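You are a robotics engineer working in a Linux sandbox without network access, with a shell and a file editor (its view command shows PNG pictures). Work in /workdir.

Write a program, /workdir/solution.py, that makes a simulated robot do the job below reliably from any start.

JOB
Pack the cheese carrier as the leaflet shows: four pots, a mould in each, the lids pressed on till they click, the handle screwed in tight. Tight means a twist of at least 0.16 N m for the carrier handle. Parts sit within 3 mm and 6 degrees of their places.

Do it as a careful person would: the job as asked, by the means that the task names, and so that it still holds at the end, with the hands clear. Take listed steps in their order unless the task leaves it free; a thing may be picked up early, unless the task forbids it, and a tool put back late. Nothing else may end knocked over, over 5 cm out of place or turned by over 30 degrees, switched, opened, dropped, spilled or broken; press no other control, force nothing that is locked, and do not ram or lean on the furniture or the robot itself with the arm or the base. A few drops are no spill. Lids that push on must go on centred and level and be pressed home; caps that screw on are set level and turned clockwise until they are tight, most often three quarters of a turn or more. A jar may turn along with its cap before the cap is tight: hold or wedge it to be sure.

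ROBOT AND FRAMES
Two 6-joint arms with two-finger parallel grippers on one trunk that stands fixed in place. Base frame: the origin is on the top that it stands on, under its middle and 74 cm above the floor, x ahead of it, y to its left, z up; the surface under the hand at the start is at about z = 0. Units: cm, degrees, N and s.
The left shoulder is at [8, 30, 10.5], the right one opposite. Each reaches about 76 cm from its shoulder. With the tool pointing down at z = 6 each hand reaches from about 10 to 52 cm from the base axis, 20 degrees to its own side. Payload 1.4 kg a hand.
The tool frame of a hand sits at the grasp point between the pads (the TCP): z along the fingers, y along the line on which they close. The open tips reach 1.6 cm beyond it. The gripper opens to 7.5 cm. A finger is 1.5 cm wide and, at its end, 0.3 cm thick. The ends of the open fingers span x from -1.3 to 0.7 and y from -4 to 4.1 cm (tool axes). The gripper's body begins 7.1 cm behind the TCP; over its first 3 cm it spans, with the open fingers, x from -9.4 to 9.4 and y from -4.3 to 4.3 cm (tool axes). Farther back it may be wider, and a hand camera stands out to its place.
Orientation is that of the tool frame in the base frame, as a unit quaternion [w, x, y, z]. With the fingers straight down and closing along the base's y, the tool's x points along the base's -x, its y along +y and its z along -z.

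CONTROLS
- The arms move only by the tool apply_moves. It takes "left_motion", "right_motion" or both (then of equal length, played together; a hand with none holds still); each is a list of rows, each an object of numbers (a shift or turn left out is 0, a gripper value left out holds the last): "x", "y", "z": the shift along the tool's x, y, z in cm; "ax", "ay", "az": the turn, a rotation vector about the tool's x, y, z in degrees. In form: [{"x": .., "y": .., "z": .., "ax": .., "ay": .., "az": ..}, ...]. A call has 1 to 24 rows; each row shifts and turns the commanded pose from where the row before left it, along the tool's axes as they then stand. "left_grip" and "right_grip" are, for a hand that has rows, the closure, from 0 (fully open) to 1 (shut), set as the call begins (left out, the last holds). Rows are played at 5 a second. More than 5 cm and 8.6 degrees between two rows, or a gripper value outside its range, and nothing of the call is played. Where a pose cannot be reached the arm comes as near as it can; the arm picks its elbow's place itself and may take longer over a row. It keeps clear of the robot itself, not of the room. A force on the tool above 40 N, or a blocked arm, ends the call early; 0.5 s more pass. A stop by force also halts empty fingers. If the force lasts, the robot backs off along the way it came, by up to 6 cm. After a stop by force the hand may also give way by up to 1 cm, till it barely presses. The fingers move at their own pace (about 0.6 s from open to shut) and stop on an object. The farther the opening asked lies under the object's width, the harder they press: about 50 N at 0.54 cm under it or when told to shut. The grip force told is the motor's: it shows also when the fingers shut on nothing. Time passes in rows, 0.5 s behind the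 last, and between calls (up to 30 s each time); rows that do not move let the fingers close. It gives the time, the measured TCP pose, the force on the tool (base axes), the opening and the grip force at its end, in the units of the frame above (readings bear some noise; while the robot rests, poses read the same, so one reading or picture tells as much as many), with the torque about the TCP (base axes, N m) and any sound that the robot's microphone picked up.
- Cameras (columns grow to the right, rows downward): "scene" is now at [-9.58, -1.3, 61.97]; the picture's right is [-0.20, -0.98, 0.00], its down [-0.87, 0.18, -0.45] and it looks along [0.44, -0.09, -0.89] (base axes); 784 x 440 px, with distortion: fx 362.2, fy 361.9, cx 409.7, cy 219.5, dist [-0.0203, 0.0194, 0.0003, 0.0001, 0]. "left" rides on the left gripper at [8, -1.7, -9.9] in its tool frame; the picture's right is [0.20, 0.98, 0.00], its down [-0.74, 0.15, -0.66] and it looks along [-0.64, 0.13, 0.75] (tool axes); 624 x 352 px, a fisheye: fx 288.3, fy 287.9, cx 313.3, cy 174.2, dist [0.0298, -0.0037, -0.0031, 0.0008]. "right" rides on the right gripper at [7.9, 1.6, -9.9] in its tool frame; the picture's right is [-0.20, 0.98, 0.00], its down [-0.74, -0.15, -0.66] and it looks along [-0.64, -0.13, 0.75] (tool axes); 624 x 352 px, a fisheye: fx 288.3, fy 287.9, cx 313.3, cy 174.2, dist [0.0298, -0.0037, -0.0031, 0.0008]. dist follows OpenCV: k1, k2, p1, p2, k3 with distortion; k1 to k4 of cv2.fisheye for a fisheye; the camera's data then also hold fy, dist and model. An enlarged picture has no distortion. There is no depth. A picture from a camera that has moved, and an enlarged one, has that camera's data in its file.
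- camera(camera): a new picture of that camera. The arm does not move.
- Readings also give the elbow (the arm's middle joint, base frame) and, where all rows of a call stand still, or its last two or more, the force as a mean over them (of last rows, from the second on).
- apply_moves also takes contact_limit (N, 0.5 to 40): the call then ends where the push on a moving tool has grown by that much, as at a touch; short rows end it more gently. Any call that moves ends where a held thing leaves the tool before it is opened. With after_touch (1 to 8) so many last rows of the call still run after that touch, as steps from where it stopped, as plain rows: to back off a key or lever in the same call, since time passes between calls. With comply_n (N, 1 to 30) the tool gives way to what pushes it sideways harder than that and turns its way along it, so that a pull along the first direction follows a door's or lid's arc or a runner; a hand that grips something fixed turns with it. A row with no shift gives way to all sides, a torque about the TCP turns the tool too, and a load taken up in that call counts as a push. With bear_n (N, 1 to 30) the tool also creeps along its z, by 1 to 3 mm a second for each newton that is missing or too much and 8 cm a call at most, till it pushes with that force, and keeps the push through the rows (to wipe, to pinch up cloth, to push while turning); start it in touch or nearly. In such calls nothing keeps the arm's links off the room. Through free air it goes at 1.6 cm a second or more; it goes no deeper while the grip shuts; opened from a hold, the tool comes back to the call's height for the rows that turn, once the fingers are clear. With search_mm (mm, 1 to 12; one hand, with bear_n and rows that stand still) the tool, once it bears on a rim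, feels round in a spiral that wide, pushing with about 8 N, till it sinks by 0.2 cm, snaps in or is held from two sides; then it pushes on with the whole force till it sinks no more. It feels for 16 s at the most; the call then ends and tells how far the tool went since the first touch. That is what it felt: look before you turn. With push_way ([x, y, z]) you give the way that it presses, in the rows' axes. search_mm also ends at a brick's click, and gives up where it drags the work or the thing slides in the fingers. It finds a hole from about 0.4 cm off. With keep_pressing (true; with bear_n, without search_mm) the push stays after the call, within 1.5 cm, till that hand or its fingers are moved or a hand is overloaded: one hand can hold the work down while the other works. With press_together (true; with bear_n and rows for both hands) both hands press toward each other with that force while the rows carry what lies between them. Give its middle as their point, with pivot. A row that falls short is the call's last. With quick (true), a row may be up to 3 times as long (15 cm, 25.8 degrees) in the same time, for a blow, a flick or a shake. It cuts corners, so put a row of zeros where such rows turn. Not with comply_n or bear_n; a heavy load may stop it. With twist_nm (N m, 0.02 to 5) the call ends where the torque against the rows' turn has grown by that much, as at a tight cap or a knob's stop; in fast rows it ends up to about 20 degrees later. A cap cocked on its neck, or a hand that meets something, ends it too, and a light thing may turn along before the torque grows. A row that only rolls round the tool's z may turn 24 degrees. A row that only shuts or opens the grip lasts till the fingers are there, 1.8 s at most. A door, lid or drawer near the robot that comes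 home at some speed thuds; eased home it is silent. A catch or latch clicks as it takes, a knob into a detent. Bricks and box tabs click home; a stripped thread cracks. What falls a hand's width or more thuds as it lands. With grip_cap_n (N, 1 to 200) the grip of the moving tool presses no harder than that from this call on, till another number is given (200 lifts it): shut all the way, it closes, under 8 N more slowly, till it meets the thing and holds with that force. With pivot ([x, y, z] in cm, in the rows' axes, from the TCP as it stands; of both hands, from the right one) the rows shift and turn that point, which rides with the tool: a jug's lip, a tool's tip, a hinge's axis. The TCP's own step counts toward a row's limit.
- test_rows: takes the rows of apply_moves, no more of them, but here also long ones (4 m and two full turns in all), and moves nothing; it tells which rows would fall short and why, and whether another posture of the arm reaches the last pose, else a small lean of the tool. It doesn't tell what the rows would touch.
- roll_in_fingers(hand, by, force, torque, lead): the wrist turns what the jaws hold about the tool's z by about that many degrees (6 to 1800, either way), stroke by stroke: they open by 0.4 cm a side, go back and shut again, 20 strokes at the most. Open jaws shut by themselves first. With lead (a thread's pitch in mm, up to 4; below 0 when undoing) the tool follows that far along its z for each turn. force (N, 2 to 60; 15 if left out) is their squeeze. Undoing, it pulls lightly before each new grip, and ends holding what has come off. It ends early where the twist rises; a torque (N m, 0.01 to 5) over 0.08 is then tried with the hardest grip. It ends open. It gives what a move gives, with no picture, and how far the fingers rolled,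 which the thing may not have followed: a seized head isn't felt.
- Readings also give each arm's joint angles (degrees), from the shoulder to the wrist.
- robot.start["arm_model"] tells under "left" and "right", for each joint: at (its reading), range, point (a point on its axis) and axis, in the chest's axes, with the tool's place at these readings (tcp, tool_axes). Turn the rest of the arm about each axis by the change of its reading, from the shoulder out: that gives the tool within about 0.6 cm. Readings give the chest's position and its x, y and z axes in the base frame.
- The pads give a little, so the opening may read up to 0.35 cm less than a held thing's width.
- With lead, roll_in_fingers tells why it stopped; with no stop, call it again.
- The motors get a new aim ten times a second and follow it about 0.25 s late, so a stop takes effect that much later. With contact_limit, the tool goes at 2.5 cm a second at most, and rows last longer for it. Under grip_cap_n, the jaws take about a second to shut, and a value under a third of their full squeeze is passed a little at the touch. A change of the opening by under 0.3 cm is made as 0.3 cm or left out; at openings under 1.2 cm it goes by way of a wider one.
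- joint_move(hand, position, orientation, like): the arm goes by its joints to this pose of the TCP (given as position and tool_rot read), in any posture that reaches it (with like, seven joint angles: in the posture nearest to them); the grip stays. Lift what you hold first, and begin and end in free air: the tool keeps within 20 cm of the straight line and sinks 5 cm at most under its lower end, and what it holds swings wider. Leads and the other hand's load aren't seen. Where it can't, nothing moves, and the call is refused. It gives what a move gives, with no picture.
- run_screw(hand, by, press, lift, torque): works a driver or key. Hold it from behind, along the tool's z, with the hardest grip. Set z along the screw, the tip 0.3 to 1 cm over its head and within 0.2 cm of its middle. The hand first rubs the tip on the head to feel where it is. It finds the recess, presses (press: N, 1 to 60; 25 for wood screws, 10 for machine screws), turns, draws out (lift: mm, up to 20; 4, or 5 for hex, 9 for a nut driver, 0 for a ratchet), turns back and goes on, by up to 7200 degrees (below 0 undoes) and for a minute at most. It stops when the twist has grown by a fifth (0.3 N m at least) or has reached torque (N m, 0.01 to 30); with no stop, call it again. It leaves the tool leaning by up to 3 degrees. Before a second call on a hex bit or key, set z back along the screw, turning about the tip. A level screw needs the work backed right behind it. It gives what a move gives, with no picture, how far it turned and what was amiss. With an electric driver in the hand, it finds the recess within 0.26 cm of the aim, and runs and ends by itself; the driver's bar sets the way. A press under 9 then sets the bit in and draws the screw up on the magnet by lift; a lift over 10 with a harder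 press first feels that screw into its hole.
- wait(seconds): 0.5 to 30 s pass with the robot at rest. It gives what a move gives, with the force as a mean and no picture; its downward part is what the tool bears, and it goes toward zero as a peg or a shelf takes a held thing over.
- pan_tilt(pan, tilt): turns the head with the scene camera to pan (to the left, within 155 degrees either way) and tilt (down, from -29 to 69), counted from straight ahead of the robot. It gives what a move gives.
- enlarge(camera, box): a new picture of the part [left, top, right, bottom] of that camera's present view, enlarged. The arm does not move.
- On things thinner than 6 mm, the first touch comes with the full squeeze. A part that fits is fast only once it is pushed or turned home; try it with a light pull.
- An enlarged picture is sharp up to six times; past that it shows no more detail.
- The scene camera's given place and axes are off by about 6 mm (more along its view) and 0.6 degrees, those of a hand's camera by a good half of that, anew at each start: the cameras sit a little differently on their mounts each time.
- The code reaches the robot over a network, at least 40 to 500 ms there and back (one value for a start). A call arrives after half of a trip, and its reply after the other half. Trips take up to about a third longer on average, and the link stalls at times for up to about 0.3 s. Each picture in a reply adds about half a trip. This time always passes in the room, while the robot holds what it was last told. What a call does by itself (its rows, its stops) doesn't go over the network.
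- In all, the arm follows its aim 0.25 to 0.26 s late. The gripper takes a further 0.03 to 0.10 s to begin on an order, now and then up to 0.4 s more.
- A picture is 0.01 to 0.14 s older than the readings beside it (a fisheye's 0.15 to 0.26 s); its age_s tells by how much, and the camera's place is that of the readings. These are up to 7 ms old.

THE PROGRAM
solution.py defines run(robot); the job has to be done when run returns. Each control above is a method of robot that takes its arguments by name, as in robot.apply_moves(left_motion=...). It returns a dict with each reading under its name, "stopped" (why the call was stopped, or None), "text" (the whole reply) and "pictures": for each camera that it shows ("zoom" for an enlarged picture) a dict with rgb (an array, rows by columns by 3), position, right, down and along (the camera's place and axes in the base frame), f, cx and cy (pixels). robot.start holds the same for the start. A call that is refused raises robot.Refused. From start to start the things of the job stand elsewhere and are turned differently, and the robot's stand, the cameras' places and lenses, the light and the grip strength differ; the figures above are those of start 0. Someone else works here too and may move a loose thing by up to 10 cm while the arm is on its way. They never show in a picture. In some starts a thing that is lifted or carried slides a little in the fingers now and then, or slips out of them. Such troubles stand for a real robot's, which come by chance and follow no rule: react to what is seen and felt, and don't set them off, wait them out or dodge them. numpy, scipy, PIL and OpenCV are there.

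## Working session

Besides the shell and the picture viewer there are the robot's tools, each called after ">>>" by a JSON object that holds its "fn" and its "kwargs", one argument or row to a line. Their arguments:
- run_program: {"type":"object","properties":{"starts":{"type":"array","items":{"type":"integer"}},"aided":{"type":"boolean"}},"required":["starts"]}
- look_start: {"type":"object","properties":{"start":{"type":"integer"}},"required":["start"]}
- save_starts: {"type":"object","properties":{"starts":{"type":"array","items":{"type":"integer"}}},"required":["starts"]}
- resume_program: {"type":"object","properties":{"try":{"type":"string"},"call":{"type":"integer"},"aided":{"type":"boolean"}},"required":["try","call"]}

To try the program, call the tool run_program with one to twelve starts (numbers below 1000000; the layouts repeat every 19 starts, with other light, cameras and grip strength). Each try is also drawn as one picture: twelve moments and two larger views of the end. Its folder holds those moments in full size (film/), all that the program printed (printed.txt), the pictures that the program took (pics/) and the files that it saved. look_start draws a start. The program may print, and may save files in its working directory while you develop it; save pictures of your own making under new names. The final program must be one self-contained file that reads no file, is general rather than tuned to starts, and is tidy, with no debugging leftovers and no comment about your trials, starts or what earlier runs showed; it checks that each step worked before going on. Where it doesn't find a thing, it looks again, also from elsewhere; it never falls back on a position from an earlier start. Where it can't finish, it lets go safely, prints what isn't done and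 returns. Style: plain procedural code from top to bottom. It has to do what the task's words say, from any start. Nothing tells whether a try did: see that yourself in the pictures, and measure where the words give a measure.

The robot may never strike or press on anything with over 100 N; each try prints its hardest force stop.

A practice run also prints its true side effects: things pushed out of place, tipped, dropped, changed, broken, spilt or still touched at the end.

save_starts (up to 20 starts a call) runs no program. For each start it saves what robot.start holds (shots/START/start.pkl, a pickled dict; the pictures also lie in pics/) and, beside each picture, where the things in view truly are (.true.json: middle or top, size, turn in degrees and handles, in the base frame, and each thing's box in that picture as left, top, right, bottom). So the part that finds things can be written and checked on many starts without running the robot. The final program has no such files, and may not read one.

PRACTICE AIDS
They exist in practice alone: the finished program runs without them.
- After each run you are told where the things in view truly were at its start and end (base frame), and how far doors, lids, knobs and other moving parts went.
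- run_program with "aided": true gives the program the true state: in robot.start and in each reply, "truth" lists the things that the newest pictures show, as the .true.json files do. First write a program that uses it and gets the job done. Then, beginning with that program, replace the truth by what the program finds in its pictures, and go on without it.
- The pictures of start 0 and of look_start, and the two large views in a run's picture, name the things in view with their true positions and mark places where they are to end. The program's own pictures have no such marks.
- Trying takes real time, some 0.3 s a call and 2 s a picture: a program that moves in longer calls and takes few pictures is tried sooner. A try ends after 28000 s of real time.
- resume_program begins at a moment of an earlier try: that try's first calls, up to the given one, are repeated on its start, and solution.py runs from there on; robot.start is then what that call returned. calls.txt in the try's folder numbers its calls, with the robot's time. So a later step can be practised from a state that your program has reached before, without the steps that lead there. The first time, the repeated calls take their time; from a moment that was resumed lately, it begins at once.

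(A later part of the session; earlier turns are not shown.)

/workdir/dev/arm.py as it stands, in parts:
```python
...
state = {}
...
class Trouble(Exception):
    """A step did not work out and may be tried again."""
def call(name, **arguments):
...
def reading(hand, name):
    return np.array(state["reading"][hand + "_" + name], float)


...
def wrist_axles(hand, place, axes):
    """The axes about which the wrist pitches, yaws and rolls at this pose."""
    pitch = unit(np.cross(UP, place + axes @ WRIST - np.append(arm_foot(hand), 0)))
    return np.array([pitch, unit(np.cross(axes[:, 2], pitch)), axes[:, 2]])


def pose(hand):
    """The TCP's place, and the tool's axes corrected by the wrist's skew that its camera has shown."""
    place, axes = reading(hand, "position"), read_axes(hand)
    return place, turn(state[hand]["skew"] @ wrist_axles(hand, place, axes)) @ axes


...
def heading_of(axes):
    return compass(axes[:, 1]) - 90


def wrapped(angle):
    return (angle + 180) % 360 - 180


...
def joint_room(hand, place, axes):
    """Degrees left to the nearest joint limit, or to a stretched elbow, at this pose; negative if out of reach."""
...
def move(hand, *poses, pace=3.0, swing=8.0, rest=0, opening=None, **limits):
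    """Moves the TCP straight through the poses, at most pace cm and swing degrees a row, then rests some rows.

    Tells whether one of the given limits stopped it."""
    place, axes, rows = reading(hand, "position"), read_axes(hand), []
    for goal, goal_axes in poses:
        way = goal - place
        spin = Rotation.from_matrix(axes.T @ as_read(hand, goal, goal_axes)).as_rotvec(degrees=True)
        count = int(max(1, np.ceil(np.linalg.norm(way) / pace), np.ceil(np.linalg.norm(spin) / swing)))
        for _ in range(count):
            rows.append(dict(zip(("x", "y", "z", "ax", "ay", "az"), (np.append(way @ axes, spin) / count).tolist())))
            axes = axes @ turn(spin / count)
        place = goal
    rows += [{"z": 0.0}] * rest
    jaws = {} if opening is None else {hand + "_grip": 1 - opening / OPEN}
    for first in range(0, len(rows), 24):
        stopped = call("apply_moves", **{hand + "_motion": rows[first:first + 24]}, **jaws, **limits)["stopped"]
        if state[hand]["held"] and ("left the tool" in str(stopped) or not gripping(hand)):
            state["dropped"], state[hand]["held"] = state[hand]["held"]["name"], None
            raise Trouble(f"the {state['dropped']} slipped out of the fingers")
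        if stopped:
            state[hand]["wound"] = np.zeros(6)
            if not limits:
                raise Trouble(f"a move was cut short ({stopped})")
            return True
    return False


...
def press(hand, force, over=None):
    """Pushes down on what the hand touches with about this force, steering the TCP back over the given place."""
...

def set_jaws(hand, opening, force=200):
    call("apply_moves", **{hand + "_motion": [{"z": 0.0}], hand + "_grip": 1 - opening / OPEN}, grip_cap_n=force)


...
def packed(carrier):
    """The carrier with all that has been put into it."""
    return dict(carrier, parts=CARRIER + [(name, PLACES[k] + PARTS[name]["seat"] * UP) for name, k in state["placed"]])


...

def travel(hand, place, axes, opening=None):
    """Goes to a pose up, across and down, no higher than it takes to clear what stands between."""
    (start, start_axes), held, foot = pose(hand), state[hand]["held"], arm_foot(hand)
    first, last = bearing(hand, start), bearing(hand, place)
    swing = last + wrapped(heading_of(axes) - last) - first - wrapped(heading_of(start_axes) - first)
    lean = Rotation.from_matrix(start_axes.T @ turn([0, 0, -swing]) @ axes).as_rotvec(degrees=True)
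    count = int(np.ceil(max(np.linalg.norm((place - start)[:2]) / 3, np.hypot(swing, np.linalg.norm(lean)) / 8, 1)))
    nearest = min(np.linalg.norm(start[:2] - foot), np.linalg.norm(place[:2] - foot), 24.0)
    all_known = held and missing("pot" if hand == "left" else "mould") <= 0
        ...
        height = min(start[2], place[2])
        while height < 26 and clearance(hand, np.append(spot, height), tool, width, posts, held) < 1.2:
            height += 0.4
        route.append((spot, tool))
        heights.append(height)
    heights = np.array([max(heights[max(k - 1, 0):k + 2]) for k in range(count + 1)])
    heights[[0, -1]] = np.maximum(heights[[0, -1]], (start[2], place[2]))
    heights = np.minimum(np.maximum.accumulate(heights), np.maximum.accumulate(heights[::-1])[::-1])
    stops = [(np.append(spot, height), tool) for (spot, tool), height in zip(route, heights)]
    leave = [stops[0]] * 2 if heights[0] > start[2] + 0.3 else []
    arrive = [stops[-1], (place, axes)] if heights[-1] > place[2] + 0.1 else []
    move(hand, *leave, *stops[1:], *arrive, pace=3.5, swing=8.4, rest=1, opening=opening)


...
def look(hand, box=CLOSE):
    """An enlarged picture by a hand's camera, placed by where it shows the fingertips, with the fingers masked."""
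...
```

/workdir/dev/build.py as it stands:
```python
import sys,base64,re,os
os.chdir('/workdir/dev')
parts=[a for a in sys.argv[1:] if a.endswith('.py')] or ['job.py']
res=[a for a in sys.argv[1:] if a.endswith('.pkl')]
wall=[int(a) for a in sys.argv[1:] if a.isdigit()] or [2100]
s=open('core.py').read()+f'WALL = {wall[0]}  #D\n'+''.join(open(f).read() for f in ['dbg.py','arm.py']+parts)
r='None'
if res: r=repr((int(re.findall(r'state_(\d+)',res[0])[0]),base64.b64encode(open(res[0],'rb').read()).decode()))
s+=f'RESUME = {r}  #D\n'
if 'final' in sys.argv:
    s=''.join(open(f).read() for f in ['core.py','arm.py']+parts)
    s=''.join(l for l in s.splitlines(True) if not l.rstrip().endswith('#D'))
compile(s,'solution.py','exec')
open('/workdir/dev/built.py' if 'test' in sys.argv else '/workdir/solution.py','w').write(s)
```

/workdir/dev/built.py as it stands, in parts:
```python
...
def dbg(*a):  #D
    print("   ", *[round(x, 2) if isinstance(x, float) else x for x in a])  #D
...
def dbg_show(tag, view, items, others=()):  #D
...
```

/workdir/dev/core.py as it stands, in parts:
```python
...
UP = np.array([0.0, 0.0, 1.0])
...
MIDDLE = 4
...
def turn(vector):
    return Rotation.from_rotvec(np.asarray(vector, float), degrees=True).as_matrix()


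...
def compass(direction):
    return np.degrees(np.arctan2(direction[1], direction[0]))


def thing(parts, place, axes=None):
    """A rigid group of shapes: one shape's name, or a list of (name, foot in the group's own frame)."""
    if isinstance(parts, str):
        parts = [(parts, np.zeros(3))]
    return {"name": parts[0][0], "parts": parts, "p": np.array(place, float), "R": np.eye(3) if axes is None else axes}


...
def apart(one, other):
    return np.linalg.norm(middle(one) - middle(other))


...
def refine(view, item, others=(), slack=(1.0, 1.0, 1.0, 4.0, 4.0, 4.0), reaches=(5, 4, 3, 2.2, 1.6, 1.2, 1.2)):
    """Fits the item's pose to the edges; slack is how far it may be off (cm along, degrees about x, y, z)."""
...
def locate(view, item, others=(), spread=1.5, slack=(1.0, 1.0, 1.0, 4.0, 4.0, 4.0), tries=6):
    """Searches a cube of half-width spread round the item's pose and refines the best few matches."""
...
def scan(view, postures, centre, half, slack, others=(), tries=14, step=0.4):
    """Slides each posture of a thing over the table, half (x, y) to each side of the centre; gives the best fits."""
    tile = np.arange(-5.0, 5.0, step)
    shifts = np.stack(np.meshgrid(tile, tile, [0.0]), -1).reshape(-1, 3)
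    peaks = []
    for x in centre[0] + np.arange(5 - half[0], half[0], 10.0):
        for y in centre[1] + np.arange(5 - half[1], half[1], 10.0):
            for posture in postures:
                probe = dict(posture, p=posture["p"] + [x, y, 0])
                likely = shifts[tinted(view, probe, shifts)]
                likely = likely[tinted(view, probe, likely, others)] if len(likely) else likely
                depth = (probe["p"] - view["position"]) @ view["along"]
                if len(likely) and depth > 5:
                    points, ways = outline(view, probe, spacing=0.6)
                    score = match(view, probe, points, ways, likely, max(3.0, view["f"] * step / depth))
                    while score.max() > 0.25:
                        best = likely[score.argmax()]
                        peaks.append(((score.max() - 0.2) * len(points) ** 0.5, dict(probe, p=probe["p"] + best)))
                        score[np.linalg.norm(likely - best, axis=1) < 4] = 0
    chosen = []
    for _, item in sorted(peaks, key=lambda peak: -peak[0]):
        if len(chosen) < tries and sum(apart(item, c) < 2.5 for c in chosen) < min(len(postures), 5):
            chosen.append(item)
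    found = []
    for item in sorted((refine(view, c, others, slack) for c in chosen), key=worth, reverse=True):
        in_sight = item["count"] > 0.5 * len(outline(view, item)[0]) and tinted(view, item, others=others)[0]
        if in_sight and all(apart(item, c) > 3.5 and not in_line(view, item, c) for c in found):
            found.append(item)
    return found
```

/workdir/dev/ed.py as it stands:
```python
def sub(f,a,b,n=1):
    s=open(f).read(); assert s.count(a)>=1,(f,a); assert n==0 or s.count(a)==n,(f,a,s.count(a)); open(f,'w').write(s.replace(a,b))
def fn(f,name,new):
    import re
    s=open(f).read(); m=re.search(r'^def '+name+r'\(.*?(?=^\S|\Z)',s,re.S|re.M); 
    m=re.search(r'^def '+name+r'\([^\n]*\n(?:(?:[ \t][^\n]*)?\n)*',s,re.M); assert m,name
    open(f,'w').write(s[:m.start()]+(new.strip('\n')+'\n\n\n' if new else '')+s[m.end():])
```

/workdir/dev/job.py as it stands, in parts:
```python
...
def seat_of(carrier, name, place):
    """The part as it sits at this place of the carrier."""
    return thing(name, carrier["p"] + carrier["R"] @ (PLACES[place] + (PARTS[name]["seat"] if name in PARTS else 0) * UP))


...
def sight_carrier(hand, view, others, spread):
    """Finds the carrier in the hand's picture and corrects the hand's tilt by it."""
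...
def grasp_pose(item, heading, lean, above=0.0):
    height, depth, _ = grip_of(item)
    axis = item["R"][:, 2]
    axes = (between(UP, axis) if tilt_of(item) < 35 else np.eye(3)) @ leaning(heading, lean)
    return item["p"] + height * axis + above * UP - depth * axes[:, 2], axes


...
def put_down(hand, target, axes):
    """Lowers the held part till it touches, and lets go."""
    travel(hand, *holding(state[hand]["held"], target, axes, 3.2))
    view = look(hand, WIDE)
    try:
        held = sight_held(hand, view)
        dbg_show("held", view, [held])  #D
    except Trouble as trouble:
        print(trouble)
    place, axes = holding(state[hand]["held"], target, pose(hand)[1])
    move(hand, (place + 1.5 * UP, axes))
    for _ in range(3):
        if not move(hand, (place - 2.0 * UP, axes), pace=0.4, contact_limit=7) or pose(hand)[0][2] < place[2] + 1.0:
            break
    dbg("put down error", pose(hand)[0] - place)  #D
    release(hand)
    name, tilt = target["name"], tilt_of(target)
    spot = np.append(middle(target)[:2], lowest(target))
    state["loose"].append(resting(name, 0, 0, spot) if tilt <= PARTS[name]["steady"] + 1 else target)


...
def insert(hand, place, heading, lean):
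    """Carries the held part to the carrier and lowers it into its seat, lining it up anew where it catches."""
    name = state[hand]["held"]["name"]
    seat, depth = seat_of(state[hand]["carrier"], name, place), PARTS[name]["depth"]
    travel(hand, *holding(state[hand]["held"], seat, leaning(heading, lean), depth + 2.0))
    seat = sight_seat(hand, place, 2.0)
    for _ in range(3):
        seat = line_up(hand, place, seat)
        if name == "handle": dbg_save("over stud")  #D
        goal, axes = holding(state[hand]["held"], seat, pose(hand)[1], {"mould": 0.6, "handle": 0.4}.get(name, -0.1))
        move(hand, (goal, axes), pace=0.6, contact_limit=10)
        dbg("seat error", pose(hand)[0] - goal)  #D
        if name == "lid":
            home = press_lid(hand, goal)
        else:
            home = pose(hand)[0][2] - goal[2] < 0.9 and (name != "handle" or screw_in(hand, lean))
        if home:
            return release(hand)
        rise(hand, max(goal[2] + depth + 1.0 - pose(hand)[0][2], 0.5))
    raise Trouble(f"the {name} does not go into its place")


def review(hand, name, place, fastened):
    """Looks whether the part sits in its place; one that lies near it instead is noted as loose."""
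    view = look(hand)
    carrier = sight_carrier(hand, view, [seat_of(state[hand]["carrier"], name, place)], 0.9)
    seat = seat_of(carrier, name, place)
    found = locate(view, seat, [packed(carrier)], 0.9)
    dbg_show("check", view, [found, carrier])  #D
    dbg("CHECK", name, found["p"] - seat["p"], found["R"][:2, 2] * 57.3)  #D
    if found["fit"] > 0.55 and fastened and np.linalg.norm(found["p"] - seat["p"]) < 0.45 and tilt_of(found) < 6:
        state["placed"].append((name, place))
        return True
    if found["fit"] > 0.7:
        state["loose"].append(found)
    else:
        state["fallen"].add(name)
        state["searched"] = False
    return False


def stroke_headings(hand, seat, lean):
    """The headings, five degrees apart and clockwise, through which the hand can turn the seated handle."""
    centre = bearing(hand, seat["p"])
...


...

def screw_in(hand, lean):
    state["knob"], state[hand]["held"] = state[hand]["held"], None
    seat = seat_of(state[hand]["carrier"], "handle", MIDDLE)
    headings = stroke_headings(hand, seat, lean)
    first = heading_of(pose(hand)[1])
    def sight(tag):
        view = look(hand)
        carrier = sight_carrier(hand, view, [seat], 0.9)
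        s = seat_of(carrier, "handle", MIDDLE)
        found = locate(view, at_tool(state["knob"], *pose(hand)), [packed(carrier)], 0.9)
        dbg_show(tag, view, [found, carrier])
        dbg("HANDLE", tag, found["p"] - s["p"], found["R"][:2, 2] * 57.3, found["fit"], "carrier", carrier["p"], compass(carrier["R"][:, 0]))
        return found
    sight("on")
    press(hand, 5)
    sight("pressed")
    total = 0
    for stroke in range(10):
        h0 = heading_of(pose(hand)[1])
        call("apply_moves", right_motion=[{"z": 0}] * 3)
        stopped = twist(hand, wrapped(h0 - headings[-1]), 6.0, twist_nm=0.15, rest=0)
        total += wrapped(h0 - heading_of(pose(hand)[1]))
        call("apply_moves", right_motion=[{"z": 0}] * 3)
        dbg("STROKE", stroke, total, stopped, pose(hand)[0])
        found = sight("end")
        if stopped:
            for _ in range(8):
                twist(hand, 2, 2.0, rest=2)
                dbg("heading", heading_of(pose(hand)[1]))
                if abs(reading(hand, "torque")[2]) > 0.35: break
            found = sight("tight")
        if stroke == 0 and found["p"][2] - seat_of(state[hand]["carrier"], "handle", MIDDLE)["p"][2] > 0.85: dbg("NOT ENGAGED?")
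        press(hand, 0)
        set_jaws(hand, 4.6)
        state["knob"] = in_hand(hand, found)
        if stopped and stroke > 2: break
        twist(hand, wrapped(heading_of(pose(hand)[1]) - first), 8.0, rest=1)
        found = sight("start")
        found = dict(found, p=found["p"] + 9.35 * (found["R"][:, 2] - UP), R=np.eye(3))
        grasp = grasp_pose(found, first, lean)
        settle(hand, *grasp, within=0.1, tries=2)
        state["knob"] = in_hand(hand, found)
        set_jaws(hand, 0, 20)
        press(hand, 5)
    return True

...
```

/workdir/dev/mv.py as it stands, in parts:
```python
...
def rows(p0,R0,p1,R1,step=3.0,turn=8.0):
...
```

View /tmp/s1.png

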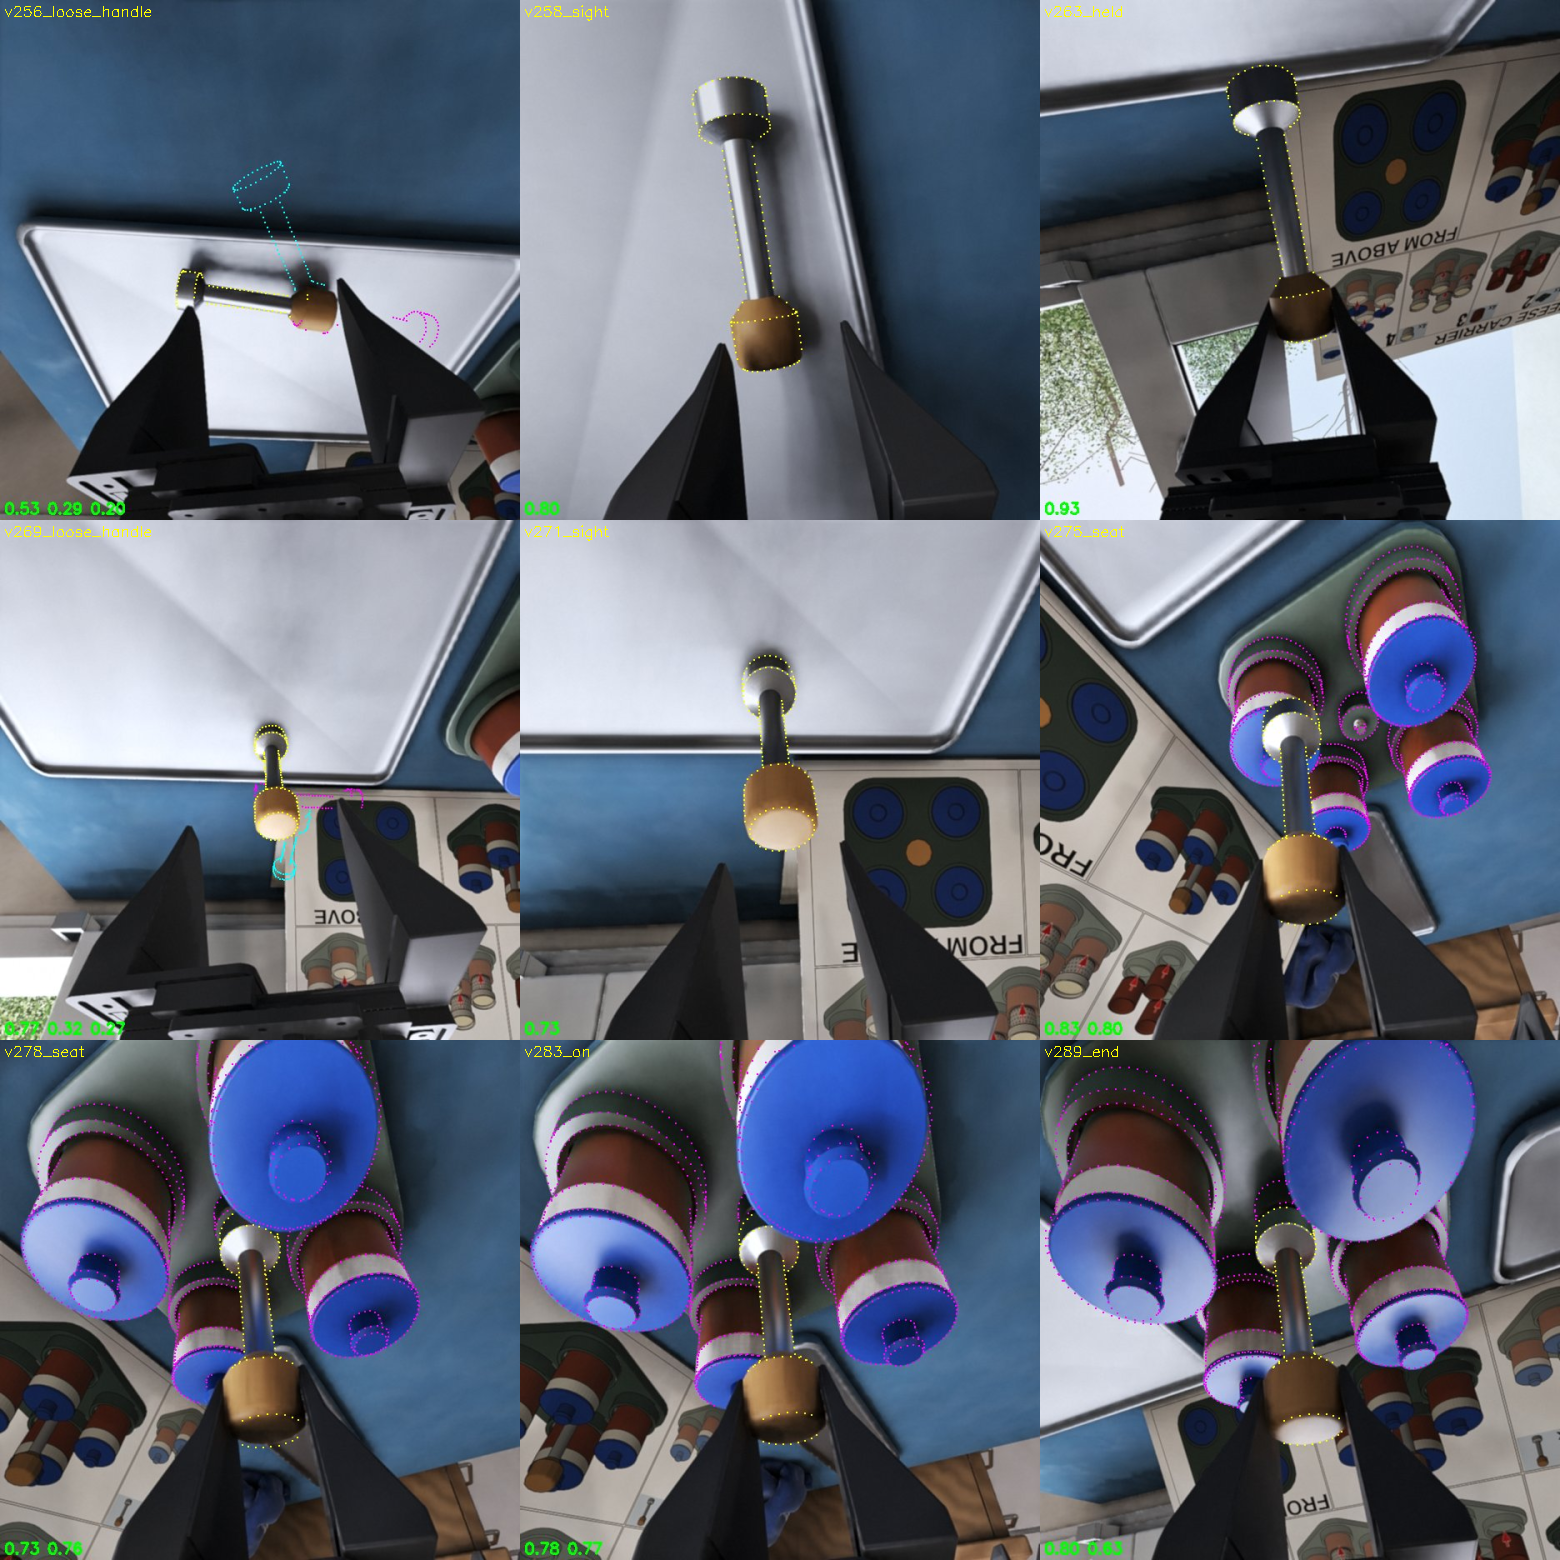

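```bash
cd /workdir/dev; python - <<'E'
from ed import *
sub('core.py','''    for item in sorted((refine(view, c, others, slack) for c in chosen), key=worth, reverse=True):
        in_sight =''','''    for item in sorted((refine(view, c, others, slack) for c in chosen), key=worth, reverse=True):
        if item["fit"] > 0.4 and all(apart(item, c) > 3.5 for c in found):
            item = max(item, locate(view, item, others, 0.8, slack), key=worth)
        in_sight =''')
sub('arm.py','''        stopped = call("apply_moves", **{hand + "_motion": rows[first:first + 24]}, **jaws, **limits)["stopped"]
''','''        reply = call("apply_moves", **{hand + "_motion": rows[first:first + 24]}, **jaws, **limits)
        stopped = reply["stopped"]
''')
sub('arm.py','''            return True
    return False


def settle''','''            return True
        if any("out of reach" in key for key in reply) and np.linalg.norm(reading(hand, "position") - place) > 1.5:
            raise Trouble(f"the {hand} arm fell short")
    return False


def settle''')
sub('arm.py','''    stops = [(np.append(spot, height), tool) for (spot, tool), height in zip(route, heights)]
''','''    stops = [within_reach(hand, np.append(spot, height), tool) for (spot, tool), height in zip(route, heights)]
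''')
sub('arm.py','''def travel(''','''def within_reach(hand, place, axes):
    """The pose, leaned outward as far as the arm needs to get there."""
    pitch = wrist_axles(hand, place, axes)[0]
    leaned = (turn(-lean * pitch) @ axes for lean in range(0, 45, 3))
    return place, next((tool for tool in leaned if joint_room(hand, place, tool) > 3), axes)


def travel(''')
sub('job.py','''    for _ in range(3):
        if not move(hand, (place - 2.0 * UP, axes), pace=0.4, contact_limit=7) or pose(hand)[0][2] < place[2] + 1.0:
            break
''','''    load = bearing_force(hand)
    for depth in (0.6, 0.6, 1.2, 1.8, 2.4):
        move(hand, (place - depth * UP, axes), pace=0.5, contact_limit=7)
        if pose(hand)[0][2] < place[2] + 1.3 and bearing_force(hand) > load + 2.0:
            break
''')
sub('arm.py','''def set_jaws(''','''def bearing_force(hand):
    """The upward force on the resting tool."""
    call("apply_moves", **{hand + "_motion": [{"z": 0.0}] * 3})
    dbg("mean force", reading(hand, "mean force"))  #D
    return reading(hand, "mean force")[2]


def set_jaws(''')
fn('job.py','twist','''
def twist(hand, centre, angle, swing, **options):
    """Turns the tool clockwise about the upright through the centre; tells whether a limit stopped that."""
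    place, axes = pose(hand)
    count = int(np.ceil(abs(angle) / swing))
    spins = [turn([0, 0, -angle * (k + 1) / count]) for k in range(count)]
    return move(hand, *[(centre + spin @ (place - centre), spin @ axes) for spin in spins], swing=8.5, **options)


def sight_handle(hand):
    """Finds the handle on the carrier's stud; gives it, and its offset from where it is to sit."""
    view = look(hand)
    seat = seat_of(state[hand]["carrier"], "handle", MIDDLE)
    carrier = sight_carrier(hand, view, [seat], 0.9)
    seat = seat_of(carrier, "handle", MIDDLE)
    found = locate(view, dict(seat, p=seat["p"] + 0.3 * UP), [packed(carrier)], 0.9)
    dbg_show("handle", view, [found, carrier])  #D
    dbg("HANDLE", found["p"] - seat["p"], found["R"][:2, 2] * 57.3, found["fit"], "carrier", carrier["p"], compass(carrier["R"][:, 0]))  #D
    return found, found["p"] - seat["p"]
''')
fn('job.py','screw_in','''
def screw_in(hand, lean):
    state[hand]["held"] = None
    seat = seat_of(state[hand]["carrier"], "handle", MIDDLE)
    headings = stroke_headings(hand, seat, lean)
    press(hand, 5)
    found, off = sight_handle(hand)
    total, stops = 0, 0
    for stroke in range(20):
        centre = found["p"] + 9.35 * found["R"][:, 2]
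        h0 = heading_of(pose(hand)[1])
        stopped = twist(hand, centre, wrapped(h0 - headings[-1]), 8.0, twist_nm=0.15)
        total += wrapped(h0 - heading_of(pose(hand)[1]))
        dbg("STROKE", stroke, total, stopped, pose(hand)[0], reading(hand, "torque"), state["reading"]["stopped"])
        if stopped:
            stops += 1
            bearing_force(hand)
            found, off = sight_handle(hand)
            for top, push in ((0.35, 6), (1.2, 20)) if stops > 1 else ((0.3, 6),):
                if push > 10: set_jaws(hand, 0, 200)
                press(hand, push)
                for _ in range(12):
                    twist(hand, centre, 2, 2.0, rest=2)
                    dbg("heading", heading_of(pose(hand)[1]), reading(hand, "torque"))
                    if abs(reading(hand, "torque")[2]) > top: break
                found, off = sight_handle(hand)
        place, axes = pose(hand)
        set_jaws(hand, 4.8)
        state[hand]["wound"] = np.zeros(6)
        if stops > 1: break
        back = [grasp_pose(thing("handle", centre - 9.35 * UP), heading, lean) for heading in np.linspace(heading_of(axes), headings[0], 16)[1:]]
        move(hand, *back, swing=8.5, rest=1)
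        found, off = sight_handle(hand)
        settle(hand, *grasp_pose(thing("handle", found["p"] + 9.35 * (found["R"][:, 2] - UP)), headings[0], lean), within=0.25, tries=2)
        set_jaws(hand, 0, 20)
        press(hand, 6)
    return True
''')
E
python build.py ../runs/009_start7/state_251.pkl 2400
```

```text
(no output)
```

>>> {"fn": "resume_program", "kwargs": {
  "try": "009_start7",
  "call": 251
}}

```text
start 7: the program ran to its end; ended at 668 s after 203 calls; force stops 0; side effects: none; picture: runs/011_start7/film.png
truly, at the start (base frame, cm): cheese carrier middle [32.3, 4.0, 1.9], turned -90.0 degrees; cheese pot middle [39.1, 44.1, 3.1], turned -90.0 degrees; cheese mould middle [39.8, -10.9, 3.2], turned -90.0 degrees; cheese pot middle [39.1, 35.7, 3.1], turned -90.0 degrees; cheese mould middle [39.8, -19.3, 3.2], turned -90.0 degrees; cheese pot middle [37.8, 26.9, 3.1], turned -156.0 degrees; cheese mould middle [39.8, -27.7, 3.2], turned -90.0 degrees; cheese pot middle [39.1, 18.9, 3.1], turned -90.0 degrees; cheese mould middle [39.8, -36.1, 3.2], turned -90.0 degrees; cheese lid middle [31.3, -10.9, 1.7], turned -90.0 degrees; cheese lid middle [31.3, -19.3, 1.7], turned -90.0 degrees; cheese lid middle [31.3, -27.7, 1.7], turned -90.0 degrees; cheese lid middle [31.3, -36.1, 1.7], turned -90.0 degrees; carrier handle middle [23.7, -25.1, 2.1], turned -97.0 degrees; steel tray middle [39.1, 31.5, 0.7], turned -90.0 degrees; steel tray middle [31.8, -23.5, 0.7], turned -90.0 degrees
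truly, at the end (base frame, cm): cheese carrier middle [32.3, 4.0, 1.9], turned -90.0 degrees; cheese pot middle [27.8, 8.4, 3.9], turned -161.0 degrees; cheese mould middle [36.8, 8.5, 5.2], turned -67.0 degrees; cheese pot middle [36.8, 8.4, 3.9], turned -136.0 degrees; cheese mould middle [27.7, 8.5, 5.2], turned -55.0 degrees; cheese pot middle [28.0, -0.3, 3.9], turned 156.0 degrees; cheese mould middle [36.8, -0.6, 5.2], turned -45.0 degrees; cheese pot middle [36.8, -0.5, 3.9], turned -114.0 degrees; cheese mould middle [28.0, -0.3, 5.2], turned -27.0 degrees; cheese lid middle [36.8, 8.5, 8.5], turned -76.0 degrees; cheese lid middle [27.7, 8.5, 8.5], turned -61.0 degrees; cheese lid middle [36.8, -0.6, 8.5], turned -47.0 degrees; cheese lid middle [28.0, -0.3, 8.5], turned -26.0 degrees; carrier handle middle [32.3, 4.0, 8.3], turned -82.0 degrees; steel tray middle [31.8, -23.5, 0.7], turned -90.0 degrees; steel tray middle [39.1, 31.5, 0.7], turned -90.0 degrees
ight_motion=3 -> [33.09, 3.5, 12.18] F [-1.0, -2.3, 18.9] T [0.0, -0.12, 0.56] w 2.83 55.4  
    heading 82.16 [ 0.   -0.12  0.56]
#441 t=650.0 w=901  right_motion=3 -> [33.11, 3.51, 12.15] F [-1.1, -1.6, 18.4] T [0.0, -0.18, 0.31] w 2.83 56.3  
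    heading 78.93 [ 0.   -0.18  0.31]
#442 t=651.2 w=905  right_motion=3 -> [33.12, 3.51, 12.12] F [-0.4, -1.4, 19.1] T [-0.06, -0.17, 0.27] w 2.83 55.7  
    heading 76.84 [-0.06 -0.17  0.27]
#443 t=652.4 w=909  right_motion=3 -> [33.16, 3.52, 12.11] F [-1.4, -1.9, 18.6] T [-0.09, -0.11, 0.32] w 2.83 56.5  
    heading 74.65 [-0.09 -0.11  0.32]
#444 t=653.6 w=914  right_motion=3 -> [33.17, 3.52, 12.1] F [-1.7, -2.4, 18.4] T [-0.04, -0.06, 0.39] w 2.83 55.1  
    heading 73.18 [-0.04 -0.06  0.39]
#445 t=654.8 w=917  right_motion=3 -> [33.17, 3.52, 12.08] F [-0.7, -2.1, 18.3] T [-0.05, -0.02, 0.46] w 2.83 56.3  
    heading 71.43 [-0.05 -0.02  0.46]
#446 t=656.1 w=921  right_motion=3 -> [33.18, 3.52, 12.06] F [0.1, -1.8, 18.9] T [-0.12, 0.13, 0.47] w 2.83 55.7  
    heading 69.6 [-0.12  0.13  0.47]
#447 t=657.3 w=924  right_motion=3 -> [33.23, 3.51, 12.01] F [-2.9, -3.7, 17.3] T [-0.08, -0.15, 0.29] w 2.83 55.6  
    heading 66.57 [-0.08 -0.15  0.29]
#448 t=658.5 w=928  right_motion=3 -> [33.27, 3.57, 12.01] F [-1.8, -2.4, 17.4] T [-0.03, -0.12, 0.3] w 2.83 55.0  
    heading 64.51 [-0.03 -0.12  0.3 ]
    level [0.9  0.12 0.03] skew [-3.5   1.38 -0.58] q [ 51.  30.  67.  66.  86. -12.] at [33.12  2.96 -0.2 ]
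    v449 handle [33.17  3.27  2.59] [-0.02 -0.01  1.  ] fit 0.82/91; [33.09  3.15 -0.21] [ 0. -0.  1.] fit 0.72/1051
    HANDLE [ 0.08  0.12 -0.16] [-0.89 -0.35] 0.82 carrier [33.09  3.15 -0.21] 2.1
#450 t=660.6 w=938  right_motion=1 right_grip=0.36 grip_cap_n=200 -> [32.38, 2.39, 6.86] F [1.0, -0.2, 2.1] T [0.04, -0.02, 0.05] w 4.82 0.1  
#451 t=661.6 w=943  right_motion=1 right_grip=0.13 grip_cap_n=200 -> [32.18, 2.23, 7.47] F [-0.3, 0.0, 3.2] T [0.06, 0.0, -0.01] w 6.5 0.0  
#452 t=663.0 w=949  right_motion=4 -> [31.82, 1.62, 10.23] F [-1.9, -0.8, -0.7] T [-0.01, 0.0, 0.01] w 6.52 0.0  
    level [-0.37 -0.39  0.01] skew [-3.46  0.86 -0.68] q [ 50.  35.  63.  75.  86. -10.] at [32.96  3.37  0.16]
    v453 check [33.13  3.41  2.98] [-0.02 -0.01  1.  ] fit 0.81/115; [33.03  3.31  0.16] [-0. -0.  1.] fit 0.57/1119
    CHECK handle [ 0.1   0.1  -0.13] [-1.21 -0.66]
SAVED handle 453
#454 t=668.4 w=959  right_motion=18 right_grip=0.0 -> [24.89, -36.77, 17.28] F [-1.1, 0.0, -1.4] T [-0.02, -0.02, -0.03] w 7.5 0.0
```

```bash
cd /workdir; grep -n -E "STROKE|HANDLE|heading|heard|mean force|put down" runs/011_start7/printed.txt | head -150
```

```text
15:    mean force [-0.1   0.09 -0.27]
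18:    mean force [-0.13  0.18 -0.21]
21:    mean force [-0.37  0.25 -0.82]
24:    mean force [0.38 0.25 0.15]
27:    mean force [ 0.22 -0.12  1.77]
28:    put down error [ 0.44  0.16 -0.97]
80:    HANDLE [-0.04  0.03  0.42] [-0.97 -0.16] 0.87 carrier [33.14  3.3  -0.06] 2.47
82:    STROKE 0 110.13 False [32.87  3.17 12.91] [ 0.23 -0.15  0.1 ] None
87:    HANDLE [-0.04  0.06  0.34] [-0.95 -0.09] 0.8 carrier [33.08  3.38  0.02] 2.48
91:    STROKE 1 229.22 False [32.84  3.18 12.58] [0.   0.05 0.03] None
96:    HANDLE [-0.04  0.01  0.38] [-1.08 -0.33] 0.8 carrier [33.17  3.35  0.06] 2.58
102:    STROKE 2 349.11 False [32.7   3.21 12.79] [0.08 0.03 0.08] None
107:    HANDLE [-0.04  0.04  0.29] [-1.1  -0.09] 0.82 carrier [33.09  3.36  0.03] 2.53
113:    STROKE 3 468.88 False [32.87  3.11 12.99] [-0.11  0.    0.03] None
118:    HANDLE [-0.04  0.03  0.28] [-0.98 -0.35] 0.81 carrier [33.07  3.38  0.03] 2.51
123:    STROKE 4 588.68 False [32.79  3.1  12.61] [-0.06 -0.09  0.06] None
128:    HANDLE [-0.04  0.03  0.24] [-1.05 -0.29] 0.79 carrier [33.09  3.38  0.05] 2.46
133:    STROKE 5 708.44 False [32.87  3.12 12.39] [ 0.05 -0.04  0.02] None
138:    HANDLE [-0.04  0.04  0.19] [-1.07 -0.29] 0.8 carrier [33.09  3.38  0.03] 2.55
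144:    STROKE 6 828.09 False [32.8   3.2  12.95] [ 0.08 -0.05  0.03] None
149:    HANDLE [-0.04  0.03  0.14] [-1.04 -0.18] 0.8 carrier [33.16  3.36  0.07] 2.52
155:    STROKE 7 947.22 False [32.69  3.23 12.7 ] [0.07 0.07 0.08] None
160:    HANDLE [-0.04  0.03  0.1 ] [-1.03 -0.16] 0.81 carrier [33.11  3.34  0.03] 2.69
166:    STROKE 8 1066.58 False [32.73  3.21 12.91] [ 0.17 -0.02  0.01] None
171:    HANDLE [-0.03  0.03  0.06] [-1.11 -0.16] 0.82 carrier [33.08  3.39  0.02] 2.59
176:    STROKE 9 1186.17 False [32.99  3.08 12.4 ] [-0.21  0.17  0.03] None
181:    HANDLE [-0.04  0.02  0.02] [-1.02 -0.14] 0.76 carrier [33.1   3.39  0.04] 2.55
186:    STROKE 10 1306.57 False [32.92  3.1  12.31] [ 0.02 -0.04  0.07] None
191:    HANDLE [-0.04  0.02 -0.02] [-0.9  -0.13] 0.79 carrier [33.07  3.37  0.03] 2.49
197:    STROKE 11 1425.53 False [32.9   3.17 12.84] [-0.08  0.03  0.21] None
202:    HANDLE [-0.03  0.02 -0.04] [-0.95 -0.16] 0.8 carrier [33.12  3.42 -0.07] 2.49
207:    STROKE 12 1429.37 True [32.97  3.25 12.22] [ 0.01 -0.16 -0.21] stopped in row 3 (right hand): the torque grew by the amount asked; the commanded pose is now the measured one
209:    mean force [-0.76 -0.31  0.16]
212:    HANDLE [-0.03  0.03 -0.06] [-0.99 -0.16] 0.84 carrier [33.05  3.4  -0.  ] 2.66
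215:    heading -253.94 [-0.03  0.05  0.05]
217:    heading -255.17 [ 0.09 -0.02  0.19]
219:    heading -257.0 [ 0.07 -0.1   0.17]
221:    heading -259.16 [ 0.05 -0.05  0.15]
223:    heading -260.81 [ 0.02 -0.08  0.17]
225:    heading -262.71 [ 0.01 -0.12  0.18]
227:    heading -264.91 [0.03 0.01 0.2 ]
229:    heading -266.6 [ 0.04 -0.06  0.22]
231:    heading -268.85 [ 0.03 -0.08  0.18]
233:    heading 89.26 [ 0.02 -0.06  0.2 ]
235:    heading 87.32 [ 0.04 -0.11  0.13]
237:    heading 84.98 [ 0.03 -0.08  0.11]
240:    HANDLE [ 0.02  0.06 -0.13] [-1.08  0.13] 0.86 carrier [33.1   3.29 -0.08] 2.36
245:    HANDLE [-0.04  0.03 -0.07] [-1.14 -0.04] 0.79 carrier [33.1   3.38  0.03] 2.49
251:    STROKE 13 1430.63 True [32.88  3.41 12.56] [ 0.03 -0.04 -0.11] stopped in row 2 (right hand): the torque grew by the amount asked; the commanded pose is now the measured one
253:    mean force [-2.21 -2.13  0.02]
256:    HANDLE [-0.04  0.04 -0.09] [-0.99  0.  ] 0.83 carrier [33.    3.46  0.02] 2.58
259:    heading -250.58 [0.03 0.   0.15]
261:    heading -251.88 [ 0.08 -0.09  0.2 ]
263:    heading -253.93 [ 0.06 -0.08  0.21]
265:    heading -256.03 [ 0.04 -0.05  0.18]
267:    heading -258.41 [ 0.06 -0.07  0.1 ]
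269:    heading -260.43 [ 0.09 -0.1   0.14]
271:    heading -262.42 [-0.02 -0.05  0.18]
273:    heading -264.28 [ 0.04 -0.11  0.15]
275:    heading -266.22 [0.04 0.   0.15]
277:    heading -268.17 [0.02 0.   0.17]
279:    heading -269.81 [-0.04  0.02  0.23]
281:    heading 88.05 [-0.02 -0.01  0.22]
284:    HANDLE [-0.01  0.06 -0.13] [-0.96 -0.  ] 0.88 carrier [33.07  3.32 -0.09] 2.3
288:    heading 85.96 [-0.14 -0.01  0.32]
290:    heading 84.45 [ 0.07 -0.21  0.39]
292:    heading 83.77 [-0.02 -0.08  0.47]
294:    heading 82.16 [ 0.   -0.12  0.56]
296:    heading 78.93 [ 0.   -0.18  0.31]
298:    heading 76.84 [-0.06 -0.17  0.27]
300:    heading 74.65 [-0.09 -0.11  0.32]
302:    heading 73.18 [-0.04 -0.06  0.39]
304:    heading 71.43 [-0.05 -0.02  0.46]
306:    heading 69.6 [-0.12  0.13  0.47]
308:    heading 66.57 [-0.08 -0.15  0.29]
310:    heading 64.51 [-0.03 -0.12  0.3 ]
313:    HANDLE [ 0.08  0.12 -0.16] [-0.89 -0.35] 0.82 carrier [33.09  3.15 -0.21] 2.1
```

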